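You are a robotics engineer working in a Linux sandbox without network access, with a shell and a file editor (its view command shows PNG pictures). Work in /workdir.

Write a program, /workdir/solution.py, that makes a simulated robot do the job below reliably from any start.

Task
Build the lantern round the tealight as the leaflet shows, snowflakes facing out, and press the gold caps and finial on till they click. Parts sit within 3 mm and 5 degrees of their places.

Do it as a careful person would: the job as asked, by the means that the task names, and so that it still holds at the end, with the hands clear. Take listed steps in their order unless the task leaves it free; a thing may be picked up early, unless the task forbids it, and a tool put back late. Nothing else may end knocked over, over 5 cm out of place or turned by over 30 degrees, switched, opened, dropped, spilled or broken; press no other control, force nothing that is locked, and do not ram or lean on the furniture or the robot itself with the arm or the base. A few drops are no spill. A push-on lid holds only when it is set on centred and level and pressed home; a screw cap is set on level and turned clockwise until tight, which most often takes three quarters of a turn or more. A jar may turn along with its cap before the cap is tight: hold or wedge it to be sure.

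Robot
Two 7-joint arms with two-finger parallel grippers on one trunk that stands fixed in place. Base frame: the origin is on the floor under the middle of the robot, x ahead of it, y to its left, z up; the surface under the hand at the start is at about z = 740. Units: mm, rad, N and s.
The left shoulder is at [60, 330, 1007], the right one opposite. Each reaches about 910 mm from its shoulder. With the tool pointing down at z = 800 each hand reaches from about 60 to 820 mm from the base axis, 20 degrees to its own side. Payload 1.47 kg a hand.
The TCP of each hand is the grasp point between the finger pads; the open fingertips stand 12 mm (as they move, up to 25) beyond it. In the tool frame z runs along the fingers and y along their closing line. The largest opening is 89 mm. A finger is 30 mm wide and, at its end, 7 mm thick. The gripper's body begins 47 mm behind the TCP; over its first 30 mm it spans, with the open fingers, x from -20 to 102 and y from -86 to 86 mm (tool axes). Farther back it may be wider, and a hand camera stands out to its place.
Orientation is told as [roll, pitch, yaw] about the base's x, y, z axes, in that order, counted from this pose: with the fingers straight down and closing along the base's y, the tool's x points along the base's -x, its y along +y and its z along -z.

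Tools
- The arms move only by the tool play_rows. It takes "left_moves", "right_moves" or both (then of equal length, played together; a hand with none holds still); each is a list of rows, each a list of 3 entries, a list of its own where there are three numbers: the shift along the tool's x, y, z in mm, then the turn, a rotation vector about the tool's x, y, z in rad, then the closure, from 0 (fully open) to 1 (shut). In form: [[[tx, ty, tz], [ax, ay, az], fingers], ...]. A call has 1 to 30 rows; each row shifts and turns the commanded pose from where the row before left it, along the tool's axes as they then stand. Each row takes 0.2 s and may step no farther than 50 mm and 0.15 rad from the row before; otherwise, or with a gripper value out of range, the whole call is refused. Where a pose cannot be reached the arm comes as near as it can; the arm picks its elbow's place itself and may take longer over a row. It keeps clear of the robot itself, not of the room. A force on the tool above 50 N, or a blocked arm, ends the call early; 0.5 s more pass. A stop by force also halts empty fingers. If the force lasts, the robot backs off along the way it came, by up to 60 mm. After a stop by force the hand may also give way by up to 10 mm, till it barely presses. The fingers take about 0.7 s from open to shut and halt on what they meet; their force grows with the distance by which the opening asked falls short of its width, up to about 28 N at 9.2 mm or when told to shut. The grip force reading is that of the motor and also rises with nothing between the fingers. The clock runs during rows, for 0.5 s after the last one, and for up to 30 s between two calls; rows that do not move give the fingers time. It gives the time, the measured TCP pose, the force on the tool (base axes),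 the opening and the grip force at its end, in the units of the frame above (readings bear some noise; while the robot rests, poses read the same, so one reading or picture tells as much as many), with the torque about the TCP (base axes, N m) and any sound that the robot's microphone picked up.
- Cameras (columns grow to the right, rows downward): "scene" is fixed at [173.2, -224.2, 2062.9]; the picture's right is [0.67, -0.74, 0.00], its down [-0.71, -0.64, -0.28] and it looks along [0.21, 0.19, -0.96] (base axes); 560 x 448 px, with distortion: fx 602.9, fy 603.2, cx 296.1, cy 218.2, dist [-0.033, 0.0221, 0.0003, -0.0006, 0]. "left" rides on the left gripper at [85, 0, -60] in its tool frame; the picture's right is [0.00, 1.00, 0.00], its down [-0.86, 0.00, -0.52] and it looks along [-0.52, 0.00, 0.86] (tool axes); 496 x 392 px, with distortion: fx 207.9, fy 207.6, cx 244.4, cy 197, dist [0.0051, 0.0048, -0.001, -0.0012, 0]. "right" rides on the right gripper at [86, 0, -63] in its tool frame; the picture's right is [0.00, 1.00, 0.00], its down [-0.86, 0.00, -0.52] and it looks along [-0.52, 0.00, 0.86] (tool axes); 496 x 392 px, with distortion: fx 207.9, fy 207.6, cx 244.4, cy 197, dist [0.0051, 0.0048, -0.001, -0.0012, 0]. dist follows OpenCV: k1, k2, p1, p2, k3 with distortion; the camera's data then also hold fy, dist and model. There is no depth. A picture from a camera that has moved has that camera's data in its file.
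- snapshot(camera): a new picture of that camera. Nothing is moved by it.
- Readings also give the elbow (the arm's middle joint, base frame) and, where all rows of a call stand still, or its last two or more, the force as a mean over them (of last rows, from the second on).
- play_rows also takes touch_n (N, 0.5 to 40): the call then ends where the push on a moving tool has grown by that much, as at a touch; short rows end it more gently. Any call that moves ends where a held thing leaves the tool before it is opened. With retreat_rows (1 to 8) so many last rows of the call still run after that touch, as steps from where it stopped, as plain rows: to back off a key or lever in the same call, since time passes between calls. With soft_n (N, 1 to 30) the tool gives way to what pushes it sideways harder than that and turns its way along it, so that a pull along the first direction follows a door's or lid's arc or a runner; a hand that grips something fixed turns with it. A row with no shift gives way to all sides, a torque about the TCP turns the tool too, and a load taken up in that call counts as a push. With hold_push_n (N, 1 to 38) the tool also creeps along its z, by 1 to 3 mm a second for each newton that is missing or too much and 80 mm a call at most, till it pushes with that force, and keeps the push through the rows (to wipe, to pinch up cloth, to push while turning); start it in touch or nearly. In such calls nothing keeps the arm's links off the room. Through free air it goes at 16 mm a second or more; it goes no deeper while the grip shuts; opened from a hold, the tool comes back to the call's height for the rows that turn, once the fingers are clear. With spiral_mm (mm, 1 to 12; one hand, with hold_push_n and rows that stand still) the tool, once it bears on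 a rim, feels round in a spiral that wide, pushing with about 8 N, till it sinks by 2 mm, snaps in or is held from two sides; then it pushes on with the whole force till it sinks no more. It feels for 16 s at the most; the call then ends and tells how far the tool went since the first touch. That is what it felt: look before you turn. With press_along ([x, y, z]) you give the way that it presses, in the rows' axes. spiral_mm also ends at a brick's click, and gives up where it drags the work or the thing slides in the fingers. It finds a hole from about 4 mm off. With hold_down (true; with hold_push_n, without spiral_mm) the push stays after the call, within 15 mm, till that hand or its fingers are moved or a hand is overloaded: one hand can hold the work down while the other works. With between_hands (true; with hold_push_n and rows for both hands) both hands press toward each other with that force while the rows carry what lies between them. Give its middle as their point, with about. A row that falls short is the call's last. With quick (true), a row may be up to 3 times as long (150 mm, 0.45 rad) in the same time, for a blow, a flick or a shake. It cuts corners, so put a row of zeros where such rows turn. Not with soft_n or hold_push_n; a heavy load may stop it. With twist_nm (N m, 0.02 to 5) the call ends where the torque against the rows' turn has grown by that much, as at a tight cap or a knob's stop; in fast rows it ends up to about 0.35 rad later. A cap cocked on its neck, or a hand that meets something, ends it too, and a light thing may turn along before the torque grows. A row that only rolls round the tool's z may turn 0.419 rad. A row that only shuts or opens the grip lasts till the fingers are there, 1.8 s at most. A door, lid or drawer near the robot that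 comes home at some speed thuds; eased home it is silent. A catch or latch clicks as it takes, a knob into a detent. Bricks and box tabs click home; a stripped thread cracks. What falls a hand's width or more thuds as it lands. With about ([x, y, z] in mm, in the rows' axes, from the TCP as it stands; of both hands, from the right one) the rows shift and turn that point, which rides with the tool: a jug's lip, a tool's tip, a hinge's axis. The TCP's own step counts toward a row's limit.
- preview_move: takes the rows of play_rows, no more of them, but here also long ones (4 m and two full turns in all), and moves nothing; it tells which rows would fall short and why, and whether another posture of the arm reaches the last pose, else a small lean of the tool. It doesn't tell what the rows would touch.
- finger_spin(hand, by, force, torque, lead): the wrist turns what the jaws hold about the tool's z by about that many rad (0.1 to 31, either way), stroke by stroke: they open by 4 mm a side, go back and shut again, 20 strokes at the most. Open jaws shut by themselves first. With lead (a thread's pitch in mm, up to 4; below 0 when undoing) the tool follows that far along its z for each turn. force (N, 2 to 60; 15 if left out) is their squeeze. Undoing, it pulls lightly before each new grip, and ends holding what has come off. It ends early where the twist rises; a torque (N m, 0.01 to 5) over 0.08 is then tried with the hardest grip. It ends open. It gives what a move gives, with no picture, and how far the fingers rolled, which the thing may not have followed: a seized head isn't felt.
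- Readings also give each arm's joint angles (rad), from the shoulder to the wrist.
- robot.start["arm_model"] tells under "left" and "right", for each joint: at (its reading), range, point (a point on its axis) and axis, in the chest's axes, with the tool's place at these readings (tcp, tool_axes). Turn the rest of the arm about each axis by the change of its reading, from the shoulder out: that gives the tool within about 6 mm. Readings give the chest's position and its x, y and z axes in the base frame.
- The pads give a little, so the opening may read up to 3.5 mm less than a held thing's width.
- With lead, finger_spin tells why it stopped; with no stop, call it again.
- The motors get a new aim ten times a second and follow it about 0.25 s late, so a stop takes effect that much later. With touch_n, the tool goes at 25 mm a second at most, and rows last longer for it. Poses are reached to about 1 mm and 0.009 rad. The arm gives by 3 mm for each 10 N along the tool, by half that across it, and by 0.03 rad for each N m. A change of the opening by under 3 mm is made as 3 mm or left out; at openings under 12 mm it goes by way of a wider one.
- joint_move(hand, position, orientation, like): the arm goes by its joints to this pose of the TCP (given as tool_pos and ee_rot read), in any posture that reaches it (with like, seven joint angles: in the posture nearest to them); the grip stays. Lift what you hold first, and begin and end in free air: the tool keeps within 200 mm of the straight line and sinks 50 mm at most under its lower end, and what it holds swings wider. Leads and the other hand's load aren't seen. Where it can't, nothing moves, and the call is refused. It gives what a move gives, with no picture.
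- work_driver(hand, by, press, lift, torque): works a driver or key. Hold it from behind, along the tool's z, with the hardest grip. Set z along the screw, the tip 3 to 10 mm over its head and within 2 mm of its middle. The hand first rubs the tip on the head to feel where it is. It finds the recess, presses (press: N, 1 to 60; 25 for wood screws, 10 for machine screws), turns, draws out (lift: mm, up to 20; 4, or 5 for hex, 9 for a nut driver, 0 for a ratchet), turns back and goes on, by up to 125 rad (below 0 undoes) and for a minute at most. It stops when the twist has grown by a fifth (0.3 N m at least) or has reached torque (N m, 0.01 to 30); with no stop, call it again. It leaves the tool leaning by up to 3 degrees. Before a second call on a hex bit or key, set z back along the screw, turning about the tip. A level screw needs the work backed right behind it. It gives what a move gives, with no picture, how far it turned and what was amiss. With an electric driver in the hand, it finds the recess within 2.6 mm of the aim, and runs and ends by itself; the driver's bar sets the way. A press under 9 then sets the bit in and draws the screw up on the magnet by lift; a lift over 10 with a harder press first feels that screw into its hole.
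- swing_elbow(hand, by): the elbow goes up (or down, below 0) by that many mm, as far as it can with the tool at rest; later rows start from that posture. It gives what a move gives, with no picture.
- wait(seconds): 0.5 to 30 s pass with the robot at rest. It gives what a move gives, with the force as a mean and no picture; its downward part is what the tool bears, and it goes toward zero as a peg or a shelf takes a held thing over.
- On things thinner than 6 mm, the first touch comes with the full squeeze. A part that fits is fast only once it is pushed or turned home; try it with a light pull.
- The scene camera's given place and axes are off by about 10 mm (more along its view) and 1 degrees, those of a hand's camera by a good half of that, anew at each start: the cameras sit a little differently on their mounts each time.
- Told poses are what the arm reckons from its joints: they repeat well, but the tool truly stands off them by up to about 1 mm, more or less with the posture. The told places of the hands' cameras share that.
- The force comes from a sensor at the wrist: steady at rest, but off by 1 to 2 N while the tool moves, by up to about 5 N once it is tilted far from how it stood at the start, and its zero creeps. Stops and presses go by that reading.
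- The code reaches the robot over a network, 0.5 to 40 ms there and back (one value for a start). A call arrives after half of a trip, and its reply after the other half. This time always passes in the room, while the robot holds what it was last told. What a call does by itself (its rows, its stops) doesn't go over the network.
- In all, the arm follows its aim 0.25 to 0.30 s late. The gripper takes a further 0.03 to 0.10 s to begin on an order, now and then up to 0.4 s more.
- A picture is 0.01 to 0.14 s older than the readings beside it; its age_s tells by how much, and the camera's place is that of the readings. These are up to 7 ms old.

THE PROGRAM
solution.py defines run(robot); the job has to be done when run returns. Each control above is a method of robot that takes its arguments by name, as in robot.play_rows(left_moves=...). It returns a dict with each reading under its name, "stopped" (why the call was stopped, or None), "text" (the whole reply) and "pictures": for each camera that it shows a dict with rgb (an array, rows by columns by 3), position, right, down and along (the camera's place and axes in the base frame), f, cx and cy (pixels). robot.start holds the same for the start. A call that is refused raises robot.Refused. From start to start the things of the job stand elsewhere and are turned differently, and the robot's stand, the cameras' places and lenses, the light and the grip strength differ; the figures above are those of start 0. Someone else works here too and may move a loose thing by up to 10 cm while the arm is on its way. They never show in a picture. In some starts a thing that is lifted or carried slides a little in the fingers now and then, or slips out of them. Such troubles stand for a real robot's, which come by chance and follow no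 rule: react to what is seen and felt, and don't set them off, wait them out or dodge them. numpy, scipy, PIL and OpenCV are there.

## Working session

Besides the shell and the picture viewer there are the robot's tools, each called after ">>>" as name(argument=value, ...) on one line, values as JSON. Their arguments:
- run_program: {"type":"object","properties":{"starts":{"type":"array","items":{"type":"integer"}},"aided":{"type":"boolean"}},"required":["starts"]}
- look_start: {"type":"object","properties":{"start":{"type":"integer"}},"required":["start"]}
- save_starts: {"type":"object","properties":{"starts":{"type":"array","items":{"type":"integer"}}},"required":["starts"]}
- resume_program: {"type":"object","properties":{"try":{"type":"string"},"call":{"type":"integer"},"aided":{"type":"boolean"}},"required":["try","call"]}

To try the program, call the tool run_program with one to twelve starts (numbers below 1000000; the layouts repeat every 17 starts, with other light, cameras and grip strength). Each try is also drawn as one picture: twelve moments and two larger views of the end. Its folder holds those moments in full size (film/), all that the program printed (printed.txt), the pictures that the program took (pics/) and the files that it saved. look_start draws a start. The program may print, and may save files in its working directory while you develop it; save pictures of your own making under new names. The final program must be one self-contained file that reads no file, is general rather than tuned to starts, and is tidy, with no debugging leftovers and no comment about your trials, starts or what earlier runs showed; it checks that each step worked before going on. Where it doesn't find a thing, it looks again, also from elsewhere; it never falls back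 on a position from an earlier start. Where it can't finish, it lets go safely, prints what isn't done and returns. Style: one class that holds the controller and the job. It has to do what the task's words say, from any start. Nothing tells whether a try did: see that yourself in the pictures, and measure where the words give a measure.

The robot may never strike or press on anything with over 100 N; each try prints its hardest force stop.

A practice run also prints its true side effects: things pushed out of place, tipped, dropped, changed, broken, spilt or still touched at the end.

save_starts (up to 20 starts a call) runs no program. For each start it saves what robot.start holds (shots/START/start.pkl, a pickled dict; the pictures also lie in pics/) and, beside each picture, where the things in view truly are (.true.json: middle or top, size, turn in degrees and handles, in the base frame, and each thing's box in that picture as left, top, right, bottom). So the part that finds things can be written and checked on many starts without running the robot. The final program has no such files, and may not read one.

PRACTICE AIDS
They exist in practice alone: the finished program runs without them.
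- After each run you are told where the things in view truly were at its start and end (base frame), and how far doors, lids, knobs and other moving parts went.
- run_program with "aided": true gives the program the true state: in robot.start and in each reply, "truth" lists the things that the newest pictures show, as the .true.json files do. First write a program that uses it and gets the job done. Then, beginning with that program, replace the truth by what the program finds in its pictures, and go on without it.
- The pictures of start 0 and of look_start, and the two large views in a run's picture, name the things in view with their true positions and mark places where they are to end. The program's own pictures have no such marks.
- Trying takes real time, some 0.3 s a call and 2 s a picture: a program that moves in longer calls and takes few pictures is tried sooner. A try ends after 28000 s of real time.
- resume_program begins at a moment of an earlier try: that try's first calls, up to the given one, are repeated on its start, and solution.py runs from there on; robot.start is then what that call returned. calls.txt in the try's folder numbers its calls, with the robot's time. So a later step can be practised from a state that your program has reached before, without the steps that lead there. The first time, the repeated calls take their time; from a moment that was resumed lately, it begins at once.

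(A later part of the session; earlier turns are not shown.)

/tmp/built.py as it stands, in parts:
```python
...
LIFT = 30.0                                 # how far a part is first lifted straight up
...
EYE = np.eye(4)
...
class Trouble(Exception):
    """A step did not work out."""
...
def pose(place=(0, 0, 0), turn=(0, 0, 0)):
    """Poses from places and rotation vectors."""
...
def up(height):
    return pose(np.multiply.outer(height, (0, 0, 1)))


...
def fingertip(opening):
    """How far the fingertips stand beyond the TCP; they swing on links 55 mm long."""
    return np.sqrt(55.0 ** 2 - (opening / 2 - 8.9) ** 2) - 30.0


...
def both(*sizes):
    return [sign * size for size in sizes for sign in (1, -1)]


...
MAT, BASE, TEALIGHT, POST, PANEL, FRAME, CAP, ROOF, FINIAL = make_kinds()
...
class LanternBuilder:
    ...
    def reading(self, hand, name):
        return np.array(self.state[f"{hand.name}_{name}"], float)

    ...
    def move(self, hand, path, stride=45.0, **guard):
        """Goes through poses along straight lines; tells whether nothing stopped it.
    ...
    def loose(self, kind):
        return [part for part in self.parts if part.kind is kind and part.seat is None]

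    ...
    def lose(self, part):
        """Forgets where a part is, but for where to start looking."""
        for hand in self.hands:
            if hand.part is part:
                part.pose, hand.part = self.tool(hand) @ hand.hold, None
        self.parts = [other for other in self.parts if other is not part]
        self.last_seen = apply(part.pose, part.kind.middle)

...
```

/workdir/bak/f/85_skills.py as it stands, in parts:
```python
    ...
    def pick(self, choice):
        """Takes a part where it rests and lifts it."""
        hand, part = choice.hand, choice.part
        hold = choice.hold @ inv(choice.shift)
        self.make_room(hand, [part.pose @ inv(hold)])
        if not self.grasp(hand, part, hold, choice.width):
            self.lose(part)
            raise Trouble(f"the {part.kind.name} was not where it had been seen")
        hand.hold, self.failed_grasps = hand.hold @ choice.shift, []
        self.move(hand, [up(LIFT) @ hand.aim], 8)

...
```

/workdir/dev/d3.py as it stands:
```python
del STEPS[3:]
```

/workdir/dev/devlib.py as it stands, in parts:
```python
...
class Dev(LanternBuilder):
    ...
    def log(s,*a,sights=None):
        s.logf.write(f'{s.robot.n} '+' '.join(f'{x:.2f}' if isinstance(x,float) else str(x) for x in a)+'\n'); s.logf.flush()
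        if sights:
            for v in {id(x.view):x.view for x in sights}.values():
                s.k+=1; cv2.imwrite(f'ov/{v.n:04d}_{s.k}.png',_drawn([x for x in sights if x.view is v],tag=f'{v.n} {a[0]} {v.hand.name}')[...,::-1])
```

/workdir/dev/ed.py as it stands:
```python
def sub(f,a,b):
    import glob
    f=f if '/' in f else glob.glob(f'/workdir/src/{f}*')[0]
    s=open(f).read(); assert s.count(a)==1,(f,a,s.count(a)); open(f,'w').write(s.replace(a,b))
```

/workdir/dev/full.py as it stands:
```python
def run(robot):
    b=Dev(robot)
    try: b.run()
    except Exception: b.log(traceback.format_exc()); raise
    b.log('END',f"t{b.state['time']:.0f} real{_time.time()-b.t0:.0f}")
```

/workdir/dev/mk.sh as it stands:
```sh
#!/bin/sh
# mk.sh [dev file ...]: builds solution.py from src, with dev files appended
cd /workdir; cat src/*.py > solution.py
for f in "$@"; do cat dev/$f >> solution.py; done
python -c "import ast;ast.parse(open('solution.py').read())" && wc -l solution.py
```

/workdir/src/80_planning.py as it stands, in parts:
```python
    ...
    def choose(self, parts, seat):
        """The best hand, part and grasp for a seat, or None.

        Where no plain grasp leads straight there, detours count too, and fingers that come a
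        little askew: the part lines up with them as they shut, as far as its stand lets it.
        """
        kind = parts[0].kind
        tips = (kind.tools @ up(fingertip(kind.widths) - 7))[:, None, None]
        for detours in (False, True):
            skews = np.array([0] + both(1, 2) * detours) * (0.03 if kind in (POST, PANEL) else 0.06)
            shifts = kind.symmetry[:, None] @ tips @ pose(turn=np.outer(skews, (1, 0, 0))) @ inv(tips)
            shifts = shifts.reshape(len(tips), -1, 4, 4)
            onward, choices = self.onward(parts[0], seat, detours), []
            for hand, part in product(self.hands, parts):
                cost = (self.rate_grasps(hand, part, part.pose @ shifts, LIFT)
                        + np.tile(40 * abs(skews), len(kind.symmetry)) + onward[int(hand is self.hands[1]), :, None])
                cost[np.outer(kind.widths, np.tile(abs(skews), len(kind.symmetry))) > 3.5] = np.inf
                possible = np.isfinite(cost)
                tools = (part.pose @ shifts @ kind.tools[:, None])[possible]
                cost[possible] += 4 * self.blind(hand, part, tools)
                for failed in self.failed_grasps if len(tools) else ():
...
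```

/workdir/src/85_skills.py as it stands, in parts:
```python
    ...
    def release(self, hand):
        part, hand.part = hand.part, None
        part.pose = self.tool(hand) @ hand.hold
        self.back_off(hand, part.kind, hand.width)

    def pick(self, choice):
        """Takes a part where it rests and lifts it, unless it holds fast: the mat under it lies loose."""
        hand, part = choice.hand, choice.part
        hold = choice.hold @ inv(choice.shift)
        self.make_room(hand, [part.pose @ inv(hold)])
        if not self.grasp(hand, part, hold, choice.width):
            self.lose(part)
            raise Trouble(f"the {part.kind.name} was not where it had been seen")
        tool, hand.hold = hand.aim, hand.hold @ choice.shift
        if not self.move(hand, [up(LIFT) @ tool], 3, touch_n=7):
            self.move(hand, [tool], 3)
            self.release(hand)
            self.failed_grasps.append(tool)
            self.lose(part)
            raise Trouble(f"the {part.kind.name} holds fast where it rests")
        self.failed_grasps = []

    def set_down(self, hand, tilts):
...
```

>>> resume_program(try="037_start69", call=307)

```text
start 69: the program ran to its end; ended at 657 s after 42 calls; force stops 0; side effects: none; picture: runs/042_start69/film.png
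truly, at the start (base frame, mm): battery tealight middle [545.0, -97.0, 765.0], turned 72.0 degrees; grooved post middle [555.0, 130.0, 798.0], turned -90.0 degrees; snowflake panel middle [689.0, 105.0, 798.0], turned -90.0 degrees; grooved post middle [555.0, 75.0, 798.0], turned -90.0 degrees; snowflake panel middle [689.0, -10.0, 798.0], turned -90.0 degrees; grooved post middle [555.0, 20.0, 798.0], turned -90.0 degrees; snowflake panel middle [779.0, 105.0, 798.0], turned -90.0 degrees; grooved post middle [555.0, -35.0, 798.0], turned -90.0 degrees; snowflake panel middle [779.0, -10.0, 798.0], turned -90.0 degrees; crown frame middle [755.0, -330.0, 759.0], turned -90.0 degrees; lantern roof middle [755.0, -460.0, 774.0], turned -90.0 degrees; corner cap middle [689.0, -493.0, 756.0], turned 81.0 degrees; corner cap middle [605.0, -477.0, 756.0], turned -43.0 degrees; corner cap middle [550.0, -346.0, 756.0], turned 66.0 degrees; corner cap middle [545.0, -455.0, 756.0], turned -90.0 degrees; pointed finial middle [648.0, -254.0, 758.0], turned 160.0 degrees
truly, at the end (base frame, mm): grooved post middle [734.0, -142.0, 815.0], turned 171.0 degrees; snowflake panel middle [687.0, -134.0, 815.0], turned 171.0 degrees; grooved post middle [720.0, -233.0, 815.0], turned -99.0 degrees; snowflake panel middle [727.0, -188.0, 815.0], turned 81.0 degrees; grooved post middle [643.0, -128.0, 815.0], turned -97.0 degrees; snowflake panel middle [673.0, -226.0, 815.0], turned 171.0 degrees; grooved post middle [628.0, -219.0, 815.0], turned -97.0 degrees; snowflake panel middle [729.0, 0.0, 765.0], turned -99.0 degrees; crown frame middle [754.0, -329.0, 759.0], turned -90.0 degrees; lantern roof middle [755.0, -459.0, 774.0], turned -90.0 degrees; corner cap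 middle [689.0, -492.0, 756.0], turned 81.0 degrees; corner cap middle [605.0, -477.0, 756.0], turned -43.0 degrees; corner cap middle [549.0, -346.0, 756.0], turned 66.0 degrees; corner cap middle [545.0, -455.0, 756.0], turned -90.0 degrees; lantern base middle [681.0, -181.0, 814.0], turned -99.0 degrees; blue project board middle [669.0, -169.0, 752.0], turned -90.0 degrees
[-3.1 -2.  -3.1 -0.1 -3.1 -1.7 -3.1] [3.1 2.1 3.1 3.2 3.1 3.1 3.1]
left 0.06 True [ 0.1 -0.7 -0.7]
shut [775.5  15.  843.4] err [-1.2 -0.2 -0.1] ny 0.039 0.029 F [-0.1 -1.9 -0.2] M [-0.1  0.1 -0.6] w 2.3 e [0.1 0.7]
2 [775.6  15.1 843.5] err [-0.6 -0.  -1.1] ny 0.039 0.029 F [ 0.4 -1.3 -3.1] M [-0.1  0.1 -0.6] w 2.3 e [0.1 0.7]
4 [775.8  14.9 843.7] err [-0.9 -0.3 -3.8] ny 0.036 0.03 F [ 0.1 -1.6 -9.4] M [-0.1  0.2 -0.6] w 2.3 e [0.1 0.6]
6 [775.7  14.6 844.4] err [-1.  -0.6 -5.1] ny 0.038 0.031 F [  1.1  -1.4 -13.3] M [ 0.1  0.1 -0.6] w 2.3 e [0.  0.6]
open [775.8  14.8 845. ] err [-0.5 -0.2  0.8] ny 0.038 0.032 F [0.2 0.  0. ] M [-0.   0.  -0.1] w 16.1 e [0.1 0.7]
straight [778.   16.5 844.2] err [-0.6  1.   0.3] ny 0.017 0.019 F [ 0.2  0.2 -0.6] M [-0.1  0.  -0.1] w 16.1 e [0.2 0.4]
right 0.06 False [ 0.1  0.7 -0.7]
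shut [775.7 -69.6 877.5] err [ 0.  -0.1 -0.1] ny 0.036 -0.05 F [ 0.2 -0.2 -0.3] M [0.1 0.  0. ] w 16.1 e [0.3 0.9]
left 0.03 True [ 0.  -0.9 -0.5]
shut [778.2  31.5 842.8] err [-0.5 -0.3  0.1] ny -0.014 0.006 F [-1.8 -0.4  0.3] M [ 0.   0.2 -0.1] w 2.1 e [0.8 0.4]
2 [778.5  31.7 843.7] err [-0.1 -0.  -0.5] ny -0.013 0.005 F [-1.7 -0.4 -1.7] M [ 0.   0.2 -0.1] w 2.1 e [0.8 0.4]
4 [778.4  31.9 846.2] err [-0.2  0.1 -0.3] ny -0.013 0.005 F [-2.1 -0.2 -2.7] M [ 0.   0.2 -0. ] w 2.1 e [0.9 0.5]
6 [778.5  31.6 847.5] err [-0.1 -0.1 -0.6] ny -0.014 0.006 F [-2.9  0.5 -3.5] M [ 0.1  0.3 -0. ] w 2.1 e [0.9 0.5]
8 [778.6  31.6 850.7] err [-0.1 -0.1  0. ] ny -0.014 0.006 F [-3.3  0.5 -2.3] M [ 0.1  0.3 -0. ] w 2.1 e [0.9 0.5]
10 [778.6  31.7 852.8] err [-0.1 -0.   0.1] ny -0.015 0.005 F [-2.5 -0.6 -3. ] M [ 0.1  0.3 -0.1] w 2.1 e [0.9 0.5]
12 [779.   31.7 854.5] err [ 0.2 -0.  -0.1] ny -0.013 0.003 F [-3.8  0.5 -2.8] M [ 0.1  0.4 -0.1] w 2.1 e [0.9 0.5]
14 [778.7  32.2 856.8] err [-0.   0.2  0.1] ny -0.015 0.005 F [-3.9  0.6 -3.3] M [ 0.1  0.3 -0. ] w 2.1 e [0.9 0.5]
16 [780.2  32.  860.8] err [0.8 0.1 1.1] ny -0.029 0.001 F [ 0.   0.  -0.1] M [-0. -0. -0.] w 2.1 e [0.9 0.5]
open [781.4  32.9 857.6] err [ 2.7  1.1 14.9] ny -0.027 -0.002 F [ 0.2  0.1 -0.3] M [-0.   0.  -0.1] w 16.1 e [0.9 0.5]
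straight [779.8  32.6 854.7] err [ 0.2  0.4 12.2] ny -0.02 0.007 F [0.1 0.2 0.1] M [-0.  -0.  -0.1] w 16.1 e [1.  0.4]
```

```bash
cd /workdir/dev; cat > e.py <<'EOF'
from ed import sub
sub('80','''        little askew: the part lines up with them as they shut, as far as its stand lets it.
''','''        little askew: the part lines up with them as they shut. In a stand it can only lean, on its foot.
''')
sub('80','''        tips = (kind.tools @ up(fingertip(kind.widths) - 7))[:, None, None]
        for detours in (False, True):
            skews = np.array([0] + both(1, 2) * detours) * (0.03 if kind in (POST, PANEL) else 0.06)
            shifts = kind.symmetry[:, None] @ tips @ pose(turn=np.outer(skews, (1, 0, 0))) @ inv(tips)
            shifts = shifts.reshape(len(tips), -1, 4, 4)
''','''        pivots, skew = (kind.tools @ up(fingertip(kind.widths) - 7))[:, None, None], 0.06
        if kind in (POST, PANEL) and any(part.pose[2, 2] > 0.99 for part in parts):
            pivots[:], skew = EYE, 0.02
        for detours in (False, True):
            skews = np.array([0] + both(skew, 2 * skew) * detours)
            shifts = kind.symmetry[:, None] @ pivots @ pose(turn=np.outer(skews, (1, 0, 0))) @ inv(pivots)
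            shifts = shifts.reshape(len(pivots), -1, 4, 4)
''')
sub('85','''        tool, hand.hold = hand.aim, hand.hold @ choice.shift
        if not self.move(hand, [up(LIFT) @ tool], 3, touch_n=7):
            self.move(hand, [tool], 3)
            self.release(hand)
            self.failed_grasps.append(tool)
            self.lose(part)
            raise Trouble(f"the {part.kind.name} holds fast where it rests")
        self.failed_grasps = []
''','''        hand.hold = hand.hold @ choice.shift
        for _ in range(3):
            moment, place = self.reading(hand, "moment"), pose(hand.aim[:3, 3])
            self.log("lift", moment, self.reading(hand, "wrist_force"))
            if norm(moment) > 0.25:
                self.move(hand, [place @ pose(turn=0.04 * moment) @ inv(place) @ hand.aim] * 2)
            tool = hand.aim
            if self.move(hand, [up(LIFT) @ tool], 3, touch_n=9):
                self.failed_grasps = []
                return
            self.move(hand, [tool], 3)
        self.failed_grasps += [tool] * 2
        self.release(hand)
        self.lose(part)
        raise Trouble(f"the {part.kind.name} holds fast where it rests")
''')
sub('85','''        """Takes a part where it rests and lifts it, unless it holds fast: the mat under it lies loose."""''',
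'''        """Takes a part where it rests and lifts it.

        A twisted part wedges in its stand and would lift the mat: the hand gives way to the twist, and pulls gently.
        """''')
EOF
python e.py; cd ..; sh dev/mk.sh devlib.py full.py d3.py; cat dev/resume.txt
```

```text
2260 solution.py
/workdir/runs/037_start69/ck/307.pkl
```

>>> resume_program(try="037_start69", call=307)

```text
start 69: the program ran to its end; ended at 739 s after 71 calls; force stops 0; side effects: none; picture: runs/043_start69/film.png
truly, at the start (base frame, mm): battery tealight middle [545.0, -97.0, 765.0], turned 72.0 degrees; grooved post middle [555.0, 130.0, 798.0], turned -90.0 degrees; snowflake panel middle [689.0, 105.0, 798.0], turned -90.0 degrees; grooved post middle [555.0, 75.0, 798.0], turned -90.0 degrees; snowflake panel middle [689.0, -10.0, 798.0], turned -90.0 degrees; grooved post middle [555.0, 20.0, 798.0], turned -90.0 degrees; snowflake panel middle [779.0, 105.0, 798.0], turned -90.0 degrees; grooved post middle [555.0, -35.0, 798.0], turned -90.0 degrees; snowflake panel middle [779.0, -10.0, 798.0], turned -90.0 degrees; crown frame middle [755.0, -330.0, 759.0], turned -90.0 degrees; lantern roof middle [755.0, -460.0, 774.0], turned -90.0 degrees; corner cap middle [689.0, -493.0, 756.0], turned 81.0 degrees; corner cap middle [605.0, -477.0, 756.0], turned -43.0 degrees; corner cap middle [550.0, -346.0, 756.0], turned 66.0 degrees; corner cap middle [545.0, -455.0, 756.0], turned -90.0 degrees; pointed finial middle [648.0, -254.0, 758.0], turned 160.0 degrees
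truly, at the end (base frame, mm): battery tealight middle [681.0, -181.0, 782.0], turned 48.0 degrees; grooved post middle [734.0, -142.0, 815.0], turned 171.0 degrees; snowflake panel middle [687.0, -134.0, 815.0], turned 171.0 degrees; grooved post middle [719.0, -233.0, 815.0], turned -99.0 degrees; snowflake panel middle [727.0, -188.0, 815.0], turned 81.0 degrees; grooved post middle [643.0, -128.0, 815.0], turned -98.0 degrees; snowflake panel middle [673.0, -226.0, 815.0], turned 171.0 degrees; grooved post middle [628.0, -218.0, 815.0], turned -97.0 degrees; snowflake panel middle [635.0, -173.0, 815.0], turned 80.0 degrees; crown frame middle [754.0, -329.0, 759.0], turned -90.0 degrees; lantern roof middle [755.0, -459.0, 774.0], turned -90.0 degrees; corner cap middle [689.0, -492.0, 756.0], turned 81.0 degrees; corner cap middle [605.0, -477.0, 756.0], turned -43.0 degrees; corner cap middle [549.0, -346.0, 756.0], turned 66.0 degrees; corner cap middle [545.0, -455.0, 756.0], turned -90.0 degrees; pointed finial middle [648.0, -252.0, 758.0], turned 72.0 degrees
The lantern is built.
```

```bash
cd /workdir; grep -v "identify\|at seat\|found\|green" runs/043_start69/log.txt | cut -c1-120 | head -n 40; sed -n 5,12p runs/043_start69/trace.txt | cut -c1-150
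```

```text
307 == CK panel t601 real0
307 == CK panel t601 real0
307 == CK panel t601 real0
307 choice panel left 16.25 [780.1  -8.7 748.3] z [ 0.  -0.7 -0.7] detour
310 sight panel left 0.77 95 1.62
312 sight panel left 0.90 78 0.17
313 width 2.10
313 lift [-0.1 -0.1 -0. ] [ 0.  -0.2 -0.5]
314 hand over left 0.24 [ 580.2 -259.4  919.4] [ 0.  1. -0.]
321 measure 2 0.86 0.89  grip [-0.7  0.7] 2
325 sight panel right 0.87 102 0.77
327 sight panel right 0.83 102 0.28
329 width 2.10
337 lantern 0.66 [-0.2  0.2  1. ] -1
337 measure 2 0.88 0.93  grip [-0.3 -1.2] -3
341 entered [ 0.  -0.  -6.7] [ 0.2 -0.2 -0.4]
343 seated 0.45 [-0.6 -1.   3.2] [ 0.2 -0.2]
345 == CK panel t690 real127
351 lantern 0.74 [-0.3 -0.3  0.9] 1
351 square right 3.54 [ 0. -0. -1.] [ 1.  -0.2  0. ]
354 twist right [ 628.4 -218.8  764.8] 0.73 [(0.73, 1.8), (0.73, 2.3), (0.72, 1.5)]
354 square right 3.60 [ 0. -0. -1.] [ 1.  -0.2  0. ]
358 twist right [ 733.5 -142.1  764.8] 0.88 [(0.88, -0.1), (0.88, 0.5), (0.85, -0.5)]
358 square right 3.51 [ 0. -0. -1.] [ 1.  -0.2  0. ]
361 twist right [ 719.2 -233.   764.8] 0.88 [(0.86, 0.1), (0.87, 0.5), (0.88, -0.4)]
361 square right 3.47 [ 0. -0. -1.] [ 1.  -0.2  0. ]
364 twist right [ 642.6 -127.9  764.8] 0.81 [(0.8, -1.3), (0.79, -0.3), (0.81, -2.0)]
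367 sight post right 0.67 137 0.30
369 sight post right 0.76 128 0.33
371 width 17.90
372 turned -0.47 [ 0.5 -0.5  1.5]
377 twist right [ 642.6 -127.9  764.8] 0.76 [(0.76, 0.1), (0.76, 0.9), (0.75, -5.4)]
378 END t739 real168
312 snap left
313 t608.8 play_rows left 2 {} [775.0, 28.8, 843.5] F[0.0, -0.2, -0.5] w2.1  
314 t611.5 play_rows left 11 {'touch_n': 9} [775.1, 28.7, 872.7] F[0.1, 0.1, -0.3] w2.1  
315 t615.3 play_rows right 14 {} [291.3, -440.0, 1091.6] F[0.3, -0.1, -0.5] w16.1  
316 t622.2 play_rows left 30 {} [581.5, -165.7, 987.2] F[0.4, 0.3, -0.7] w2.1  
317 t623.3 play_rows left 3 {} [579.7, -163.0, 953.8] F[0.3, -0.3, -0.1] w2.1  
318 t624.4 swing_elbow right 0 {'hand': 'right', 'by': 35.80235685753473} [291.4, -439.9, 1091.7] F[0.2, -0.5, -0.3] w16.1  
319 t629.6 play_rows right 23 {} [454.5, -156.6, 994.0] F[0.2, -0.1, -0.5] w16.1  
```

```bash
cd /workdir/dev; grep -n "wrist_force" data.py plan.py truth.py | cut -c1-220; tail -14 plan.py | cut -c1-200
```

```text
    def log(*a,**kw):
        if a[0]=='choice': L.append(f"{a[1][:3]}{a[2][0].upper()}{a[3]:.0f}"+'*'*bool(a[-1]))
        elif a[0]=='press home': L.append(f'p{a[1][0].upper()}{np.degrees(np.arccos(-a[3][2])):.0f}')
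        elif a[0] in('set down','hand over'): L.append(a[0].replace(' ','')+(str(a[3].round()) if a[0][0]=='h' else ''))
        elif a[0]=='TROUBLE' and (not L or L[-1]!=f'[{a[1]}]'): L.append(f'[{a[1]}]')
    b.log=log
    fw=b.find_way
    def find_way(h,g,c):
        try: return fw(h,g,c)
        except Trouble: L.append('~'); raise
    b.find_way=find_way
    try: b.build()
    except Trouble as t: L.append('FAILED')
    print(k,' '.join(L),f"t{r.st['time']:.0f} cpu{time.time()-t0:.0f}",flush=True)
```

```bash
cd /workdir/dev; grep -rn "class Mock" -A22 *.py | cut -c1-200 | head -40
```

```text
mock.py:8:class Mock:
mock.py-9-    class Refused(Exception): pass
mock.py-10-    def __init__(s,k):
mock.py-11-        s.start=pickle.load(open(f'/workdir/shots/{k}/start.pkl','rb')); s.st=dict(s.start); s.st.pop('pictures')
mock.py-12-        s.arm={h:G['make_arm'](s.start['arm_model'][h],s.start) for h in('left','right')}
mock.py-13-        s.T={h:G['pose'](s.st[h+'_tool_pos'],G['Rotation'].from_euler('xyz',s.st[h+'_ee_rot']).as_rotvec())@G['DOWN'] for h in s.arm}
mock.py-14-        s.minw={'left':0,'right':0}
mock.py-15-    def play_rows(s,**k):
mock.py-16-        for h in s.arm:
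mock.py-17-            rows=k.get(h+'_moves')
mock.py-18-            if not rows: continue
mock.py-19-            assert len(rows)<=30
mock.py-20-            for t,r,g in rows:
mock.py-21-                assert np.linalg.norm(t)<=50 and np.linalg.norm(r)<=0.15,(t,r)
mock.py-22-                s.T[h]=s.T[h]@G['pose'](t,r); s.st['time']+=0.2
mock.py-23-            s.st['time']+=0.5
mock.py-24-            s.st[h+'_grip_width']=max(88.8*(1-g),s.minw[h]); s.st[h+'_tool_pos']=s.T[h][:3,3].tolist()
mock.py-25-            s.st[h+'_ee_rot']=G['Rotation'].from_matrix((s.T[h]@G['DOWN'])[:3,:3]).as_euler('xyz').tolist()
mock.py-26-            q,c=G['postures'](s.arm[h],s.T[h][None]); s.st[h+'_joint angles']=q[0].tolist(); s.st[h+'_elbow']=G['forward'](s.arm[h],q)[1][0,3].tolist()
mock.py-27-        s.st=dict(s.st); return s.st
mock.py-28-    def preview_move(s,**k): return {'text':'ok'}
mock.py-29-    def swing_elbow(s,**k): return s.st
```

```bash
cd /workdir/dev; sh mk.sh devlib.py full.py; (python plan.py 1 9 0 2 3 4 5 6 7 > /tmp/p1.txt 2>&1 &); timeout 560 python plan.py 11 10 8 12 13 14 15 16 > /tmp/p2.txt 2>&1; sleep 45; cat /tmp/p1.txt /tmp/p2.txt | cut -c1-330
```

```text
2259 solution.py
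1 teaR2 posR1 posR1 posR0 posR0 panR2 ~ panR4 panL14* handover[ 660.  -27. 1010.] panL16* handover[ 580. -239.  919.] croR1 capR3 pR0 capR2 pR0 capR3 pR0 capR3 pR0 rooR1 finR37* setdown finL10 pR0 t631 cpu46
9 teaR7 posR1 posR1 posR0 posR1 panL10* handover[ 556. -101. 1062.] panR2 panL6 panL15* handover[659. -25. 938.] croR1 capR4 pR10 capR3 pR0 capR3 pR0 capR9 pR0 rooR0 finR8 pR0 t606 cpu39
0 teaL2 posL0 posL0 posL1 posL1 panL0 panL1 panL0 panL1 croR2 capR4 pR0 capR4 pR0 capL7 pL0 capL36* setdown capL7 pR0 rooR0 finR9 pL0 t578 cpu43
2 teaL6 posL1 posR1 posR0 posR0 panR1 panR1 panL1 panL1 croR1 capR3 pR0 capR3 pR0 capR4 pR0 capR11 pR0 rooR0 finR35* setdown finR8 pR0 t564 cpu40
3 teaL1 posL0 posR1 posR0 posR0 panR1 panR1 panR0 panL1 croR2 capL3 pL0 capL3 pR0 capR4 pR0 capL5 pL0 rooR1 finR34* setdown finR7 pL0 t596 cpu47
4 teaL3 posR1 posR0 posR0 posR0 panR1 panR1 panL2 panL1 croR1 capR2 pR0 capR3 pR0 capR3 pR0 capR5 pR0 rooR0 finR10 pR0 t534 cpu31
5 teaL2 posL0 posR1 posR0 posR0 panR1 panL1 panL1 panL1 croR3 capL3 pL0 capL3 pR0 capR4 pR0 capR4 pR0 rooR0 finR8 pL0 t543 cpu40
6 teaL2 posL1 posR1 posR0 posR0 panR1 panL1 panL1 panL1 croR1 capR2 pR0 capR3 pR0 capR3 pR0 capR35* setdown capR8 pR0 rooR0 finL8 pR0 t566 cpu39
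7 teaR3 posR1 posR1 posR0 posR0 panL5 panR1 panL2 panL1 croR1 capR3 pR10 capR3 pR0 capR3 pR0 capR4 pR0 rooR0 finL8 pR0 t543 cpu34
11 teaR2 posR1 posR1 posR0 posR1 panL10* handover[ 580. -131.  949.] panL2 panL4* panL6* croR1 capR4 pR20 capR3 pR0 capR3 pR0 capL12 pR0 rooR0 finR35* setdown finR8 pR6 t607 cpu42
10 teaL2 posL0 posL1 posL0 posL0 panL1 panL1 panL0 panL1 croR2 capL3 pL0 capL3 pR0 capR2 pR0 capR2 pR0 rooR0 finR10 pL0 t562 cpu46
8 teaL6 posL0 posR1 posR0 posR0 panR1 panL1 panL1 panL1 croR1 capL3 pL0 capR4 pR0 capR3 pR0 capR10* pR0 rooR0 finL35* setdown finR9 pR0 t595 cpu42
12 teaL2 posL1 posR1 posR0 posL1 panL1 panL1 panL1 panL1 croR1 capL3 pL0 capR3 pR0 capR3 pR0 capR3 pR0 rooR0 finL8 pL0 t543 cpu45
13 teaR3 posR1 posR0 posR0 posR0 panR1 ~ panL2 panL3 panL1 croR1 capR3 pR10 capR3 pR0 capR3 pR0 capR3 pR0 rooR0 finL8 pR0 t539 cpu36
14 teaL11* setdown teaL1 posL0 posL1 posR1 posR0 panR1 panR1 panL1 panL1 croR2 capL3 pL0 capL2 pL0 capL3 pL0 capL4 pL0 rooR1 finL38* setdown finL8 pR0 t600 cpu49
15 teaL2 posR1 posR0 posR0 posR0 panR1 panR1 panL1 panL1 croR1 capL3 pL0 capR3 pR0 capR3 pR0 capR13* pR0 rooR0 finR8 pR0 t546 cpu35
16 teaR2 posL1 posL1 posL0 posL0 panL1 panL1 panL1 panL1 croR2 capL4 pL10 capL4 pR10 capR3 pL0 capR4 pR0 rooR1 finR8 pL6 t565 cpu33
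```

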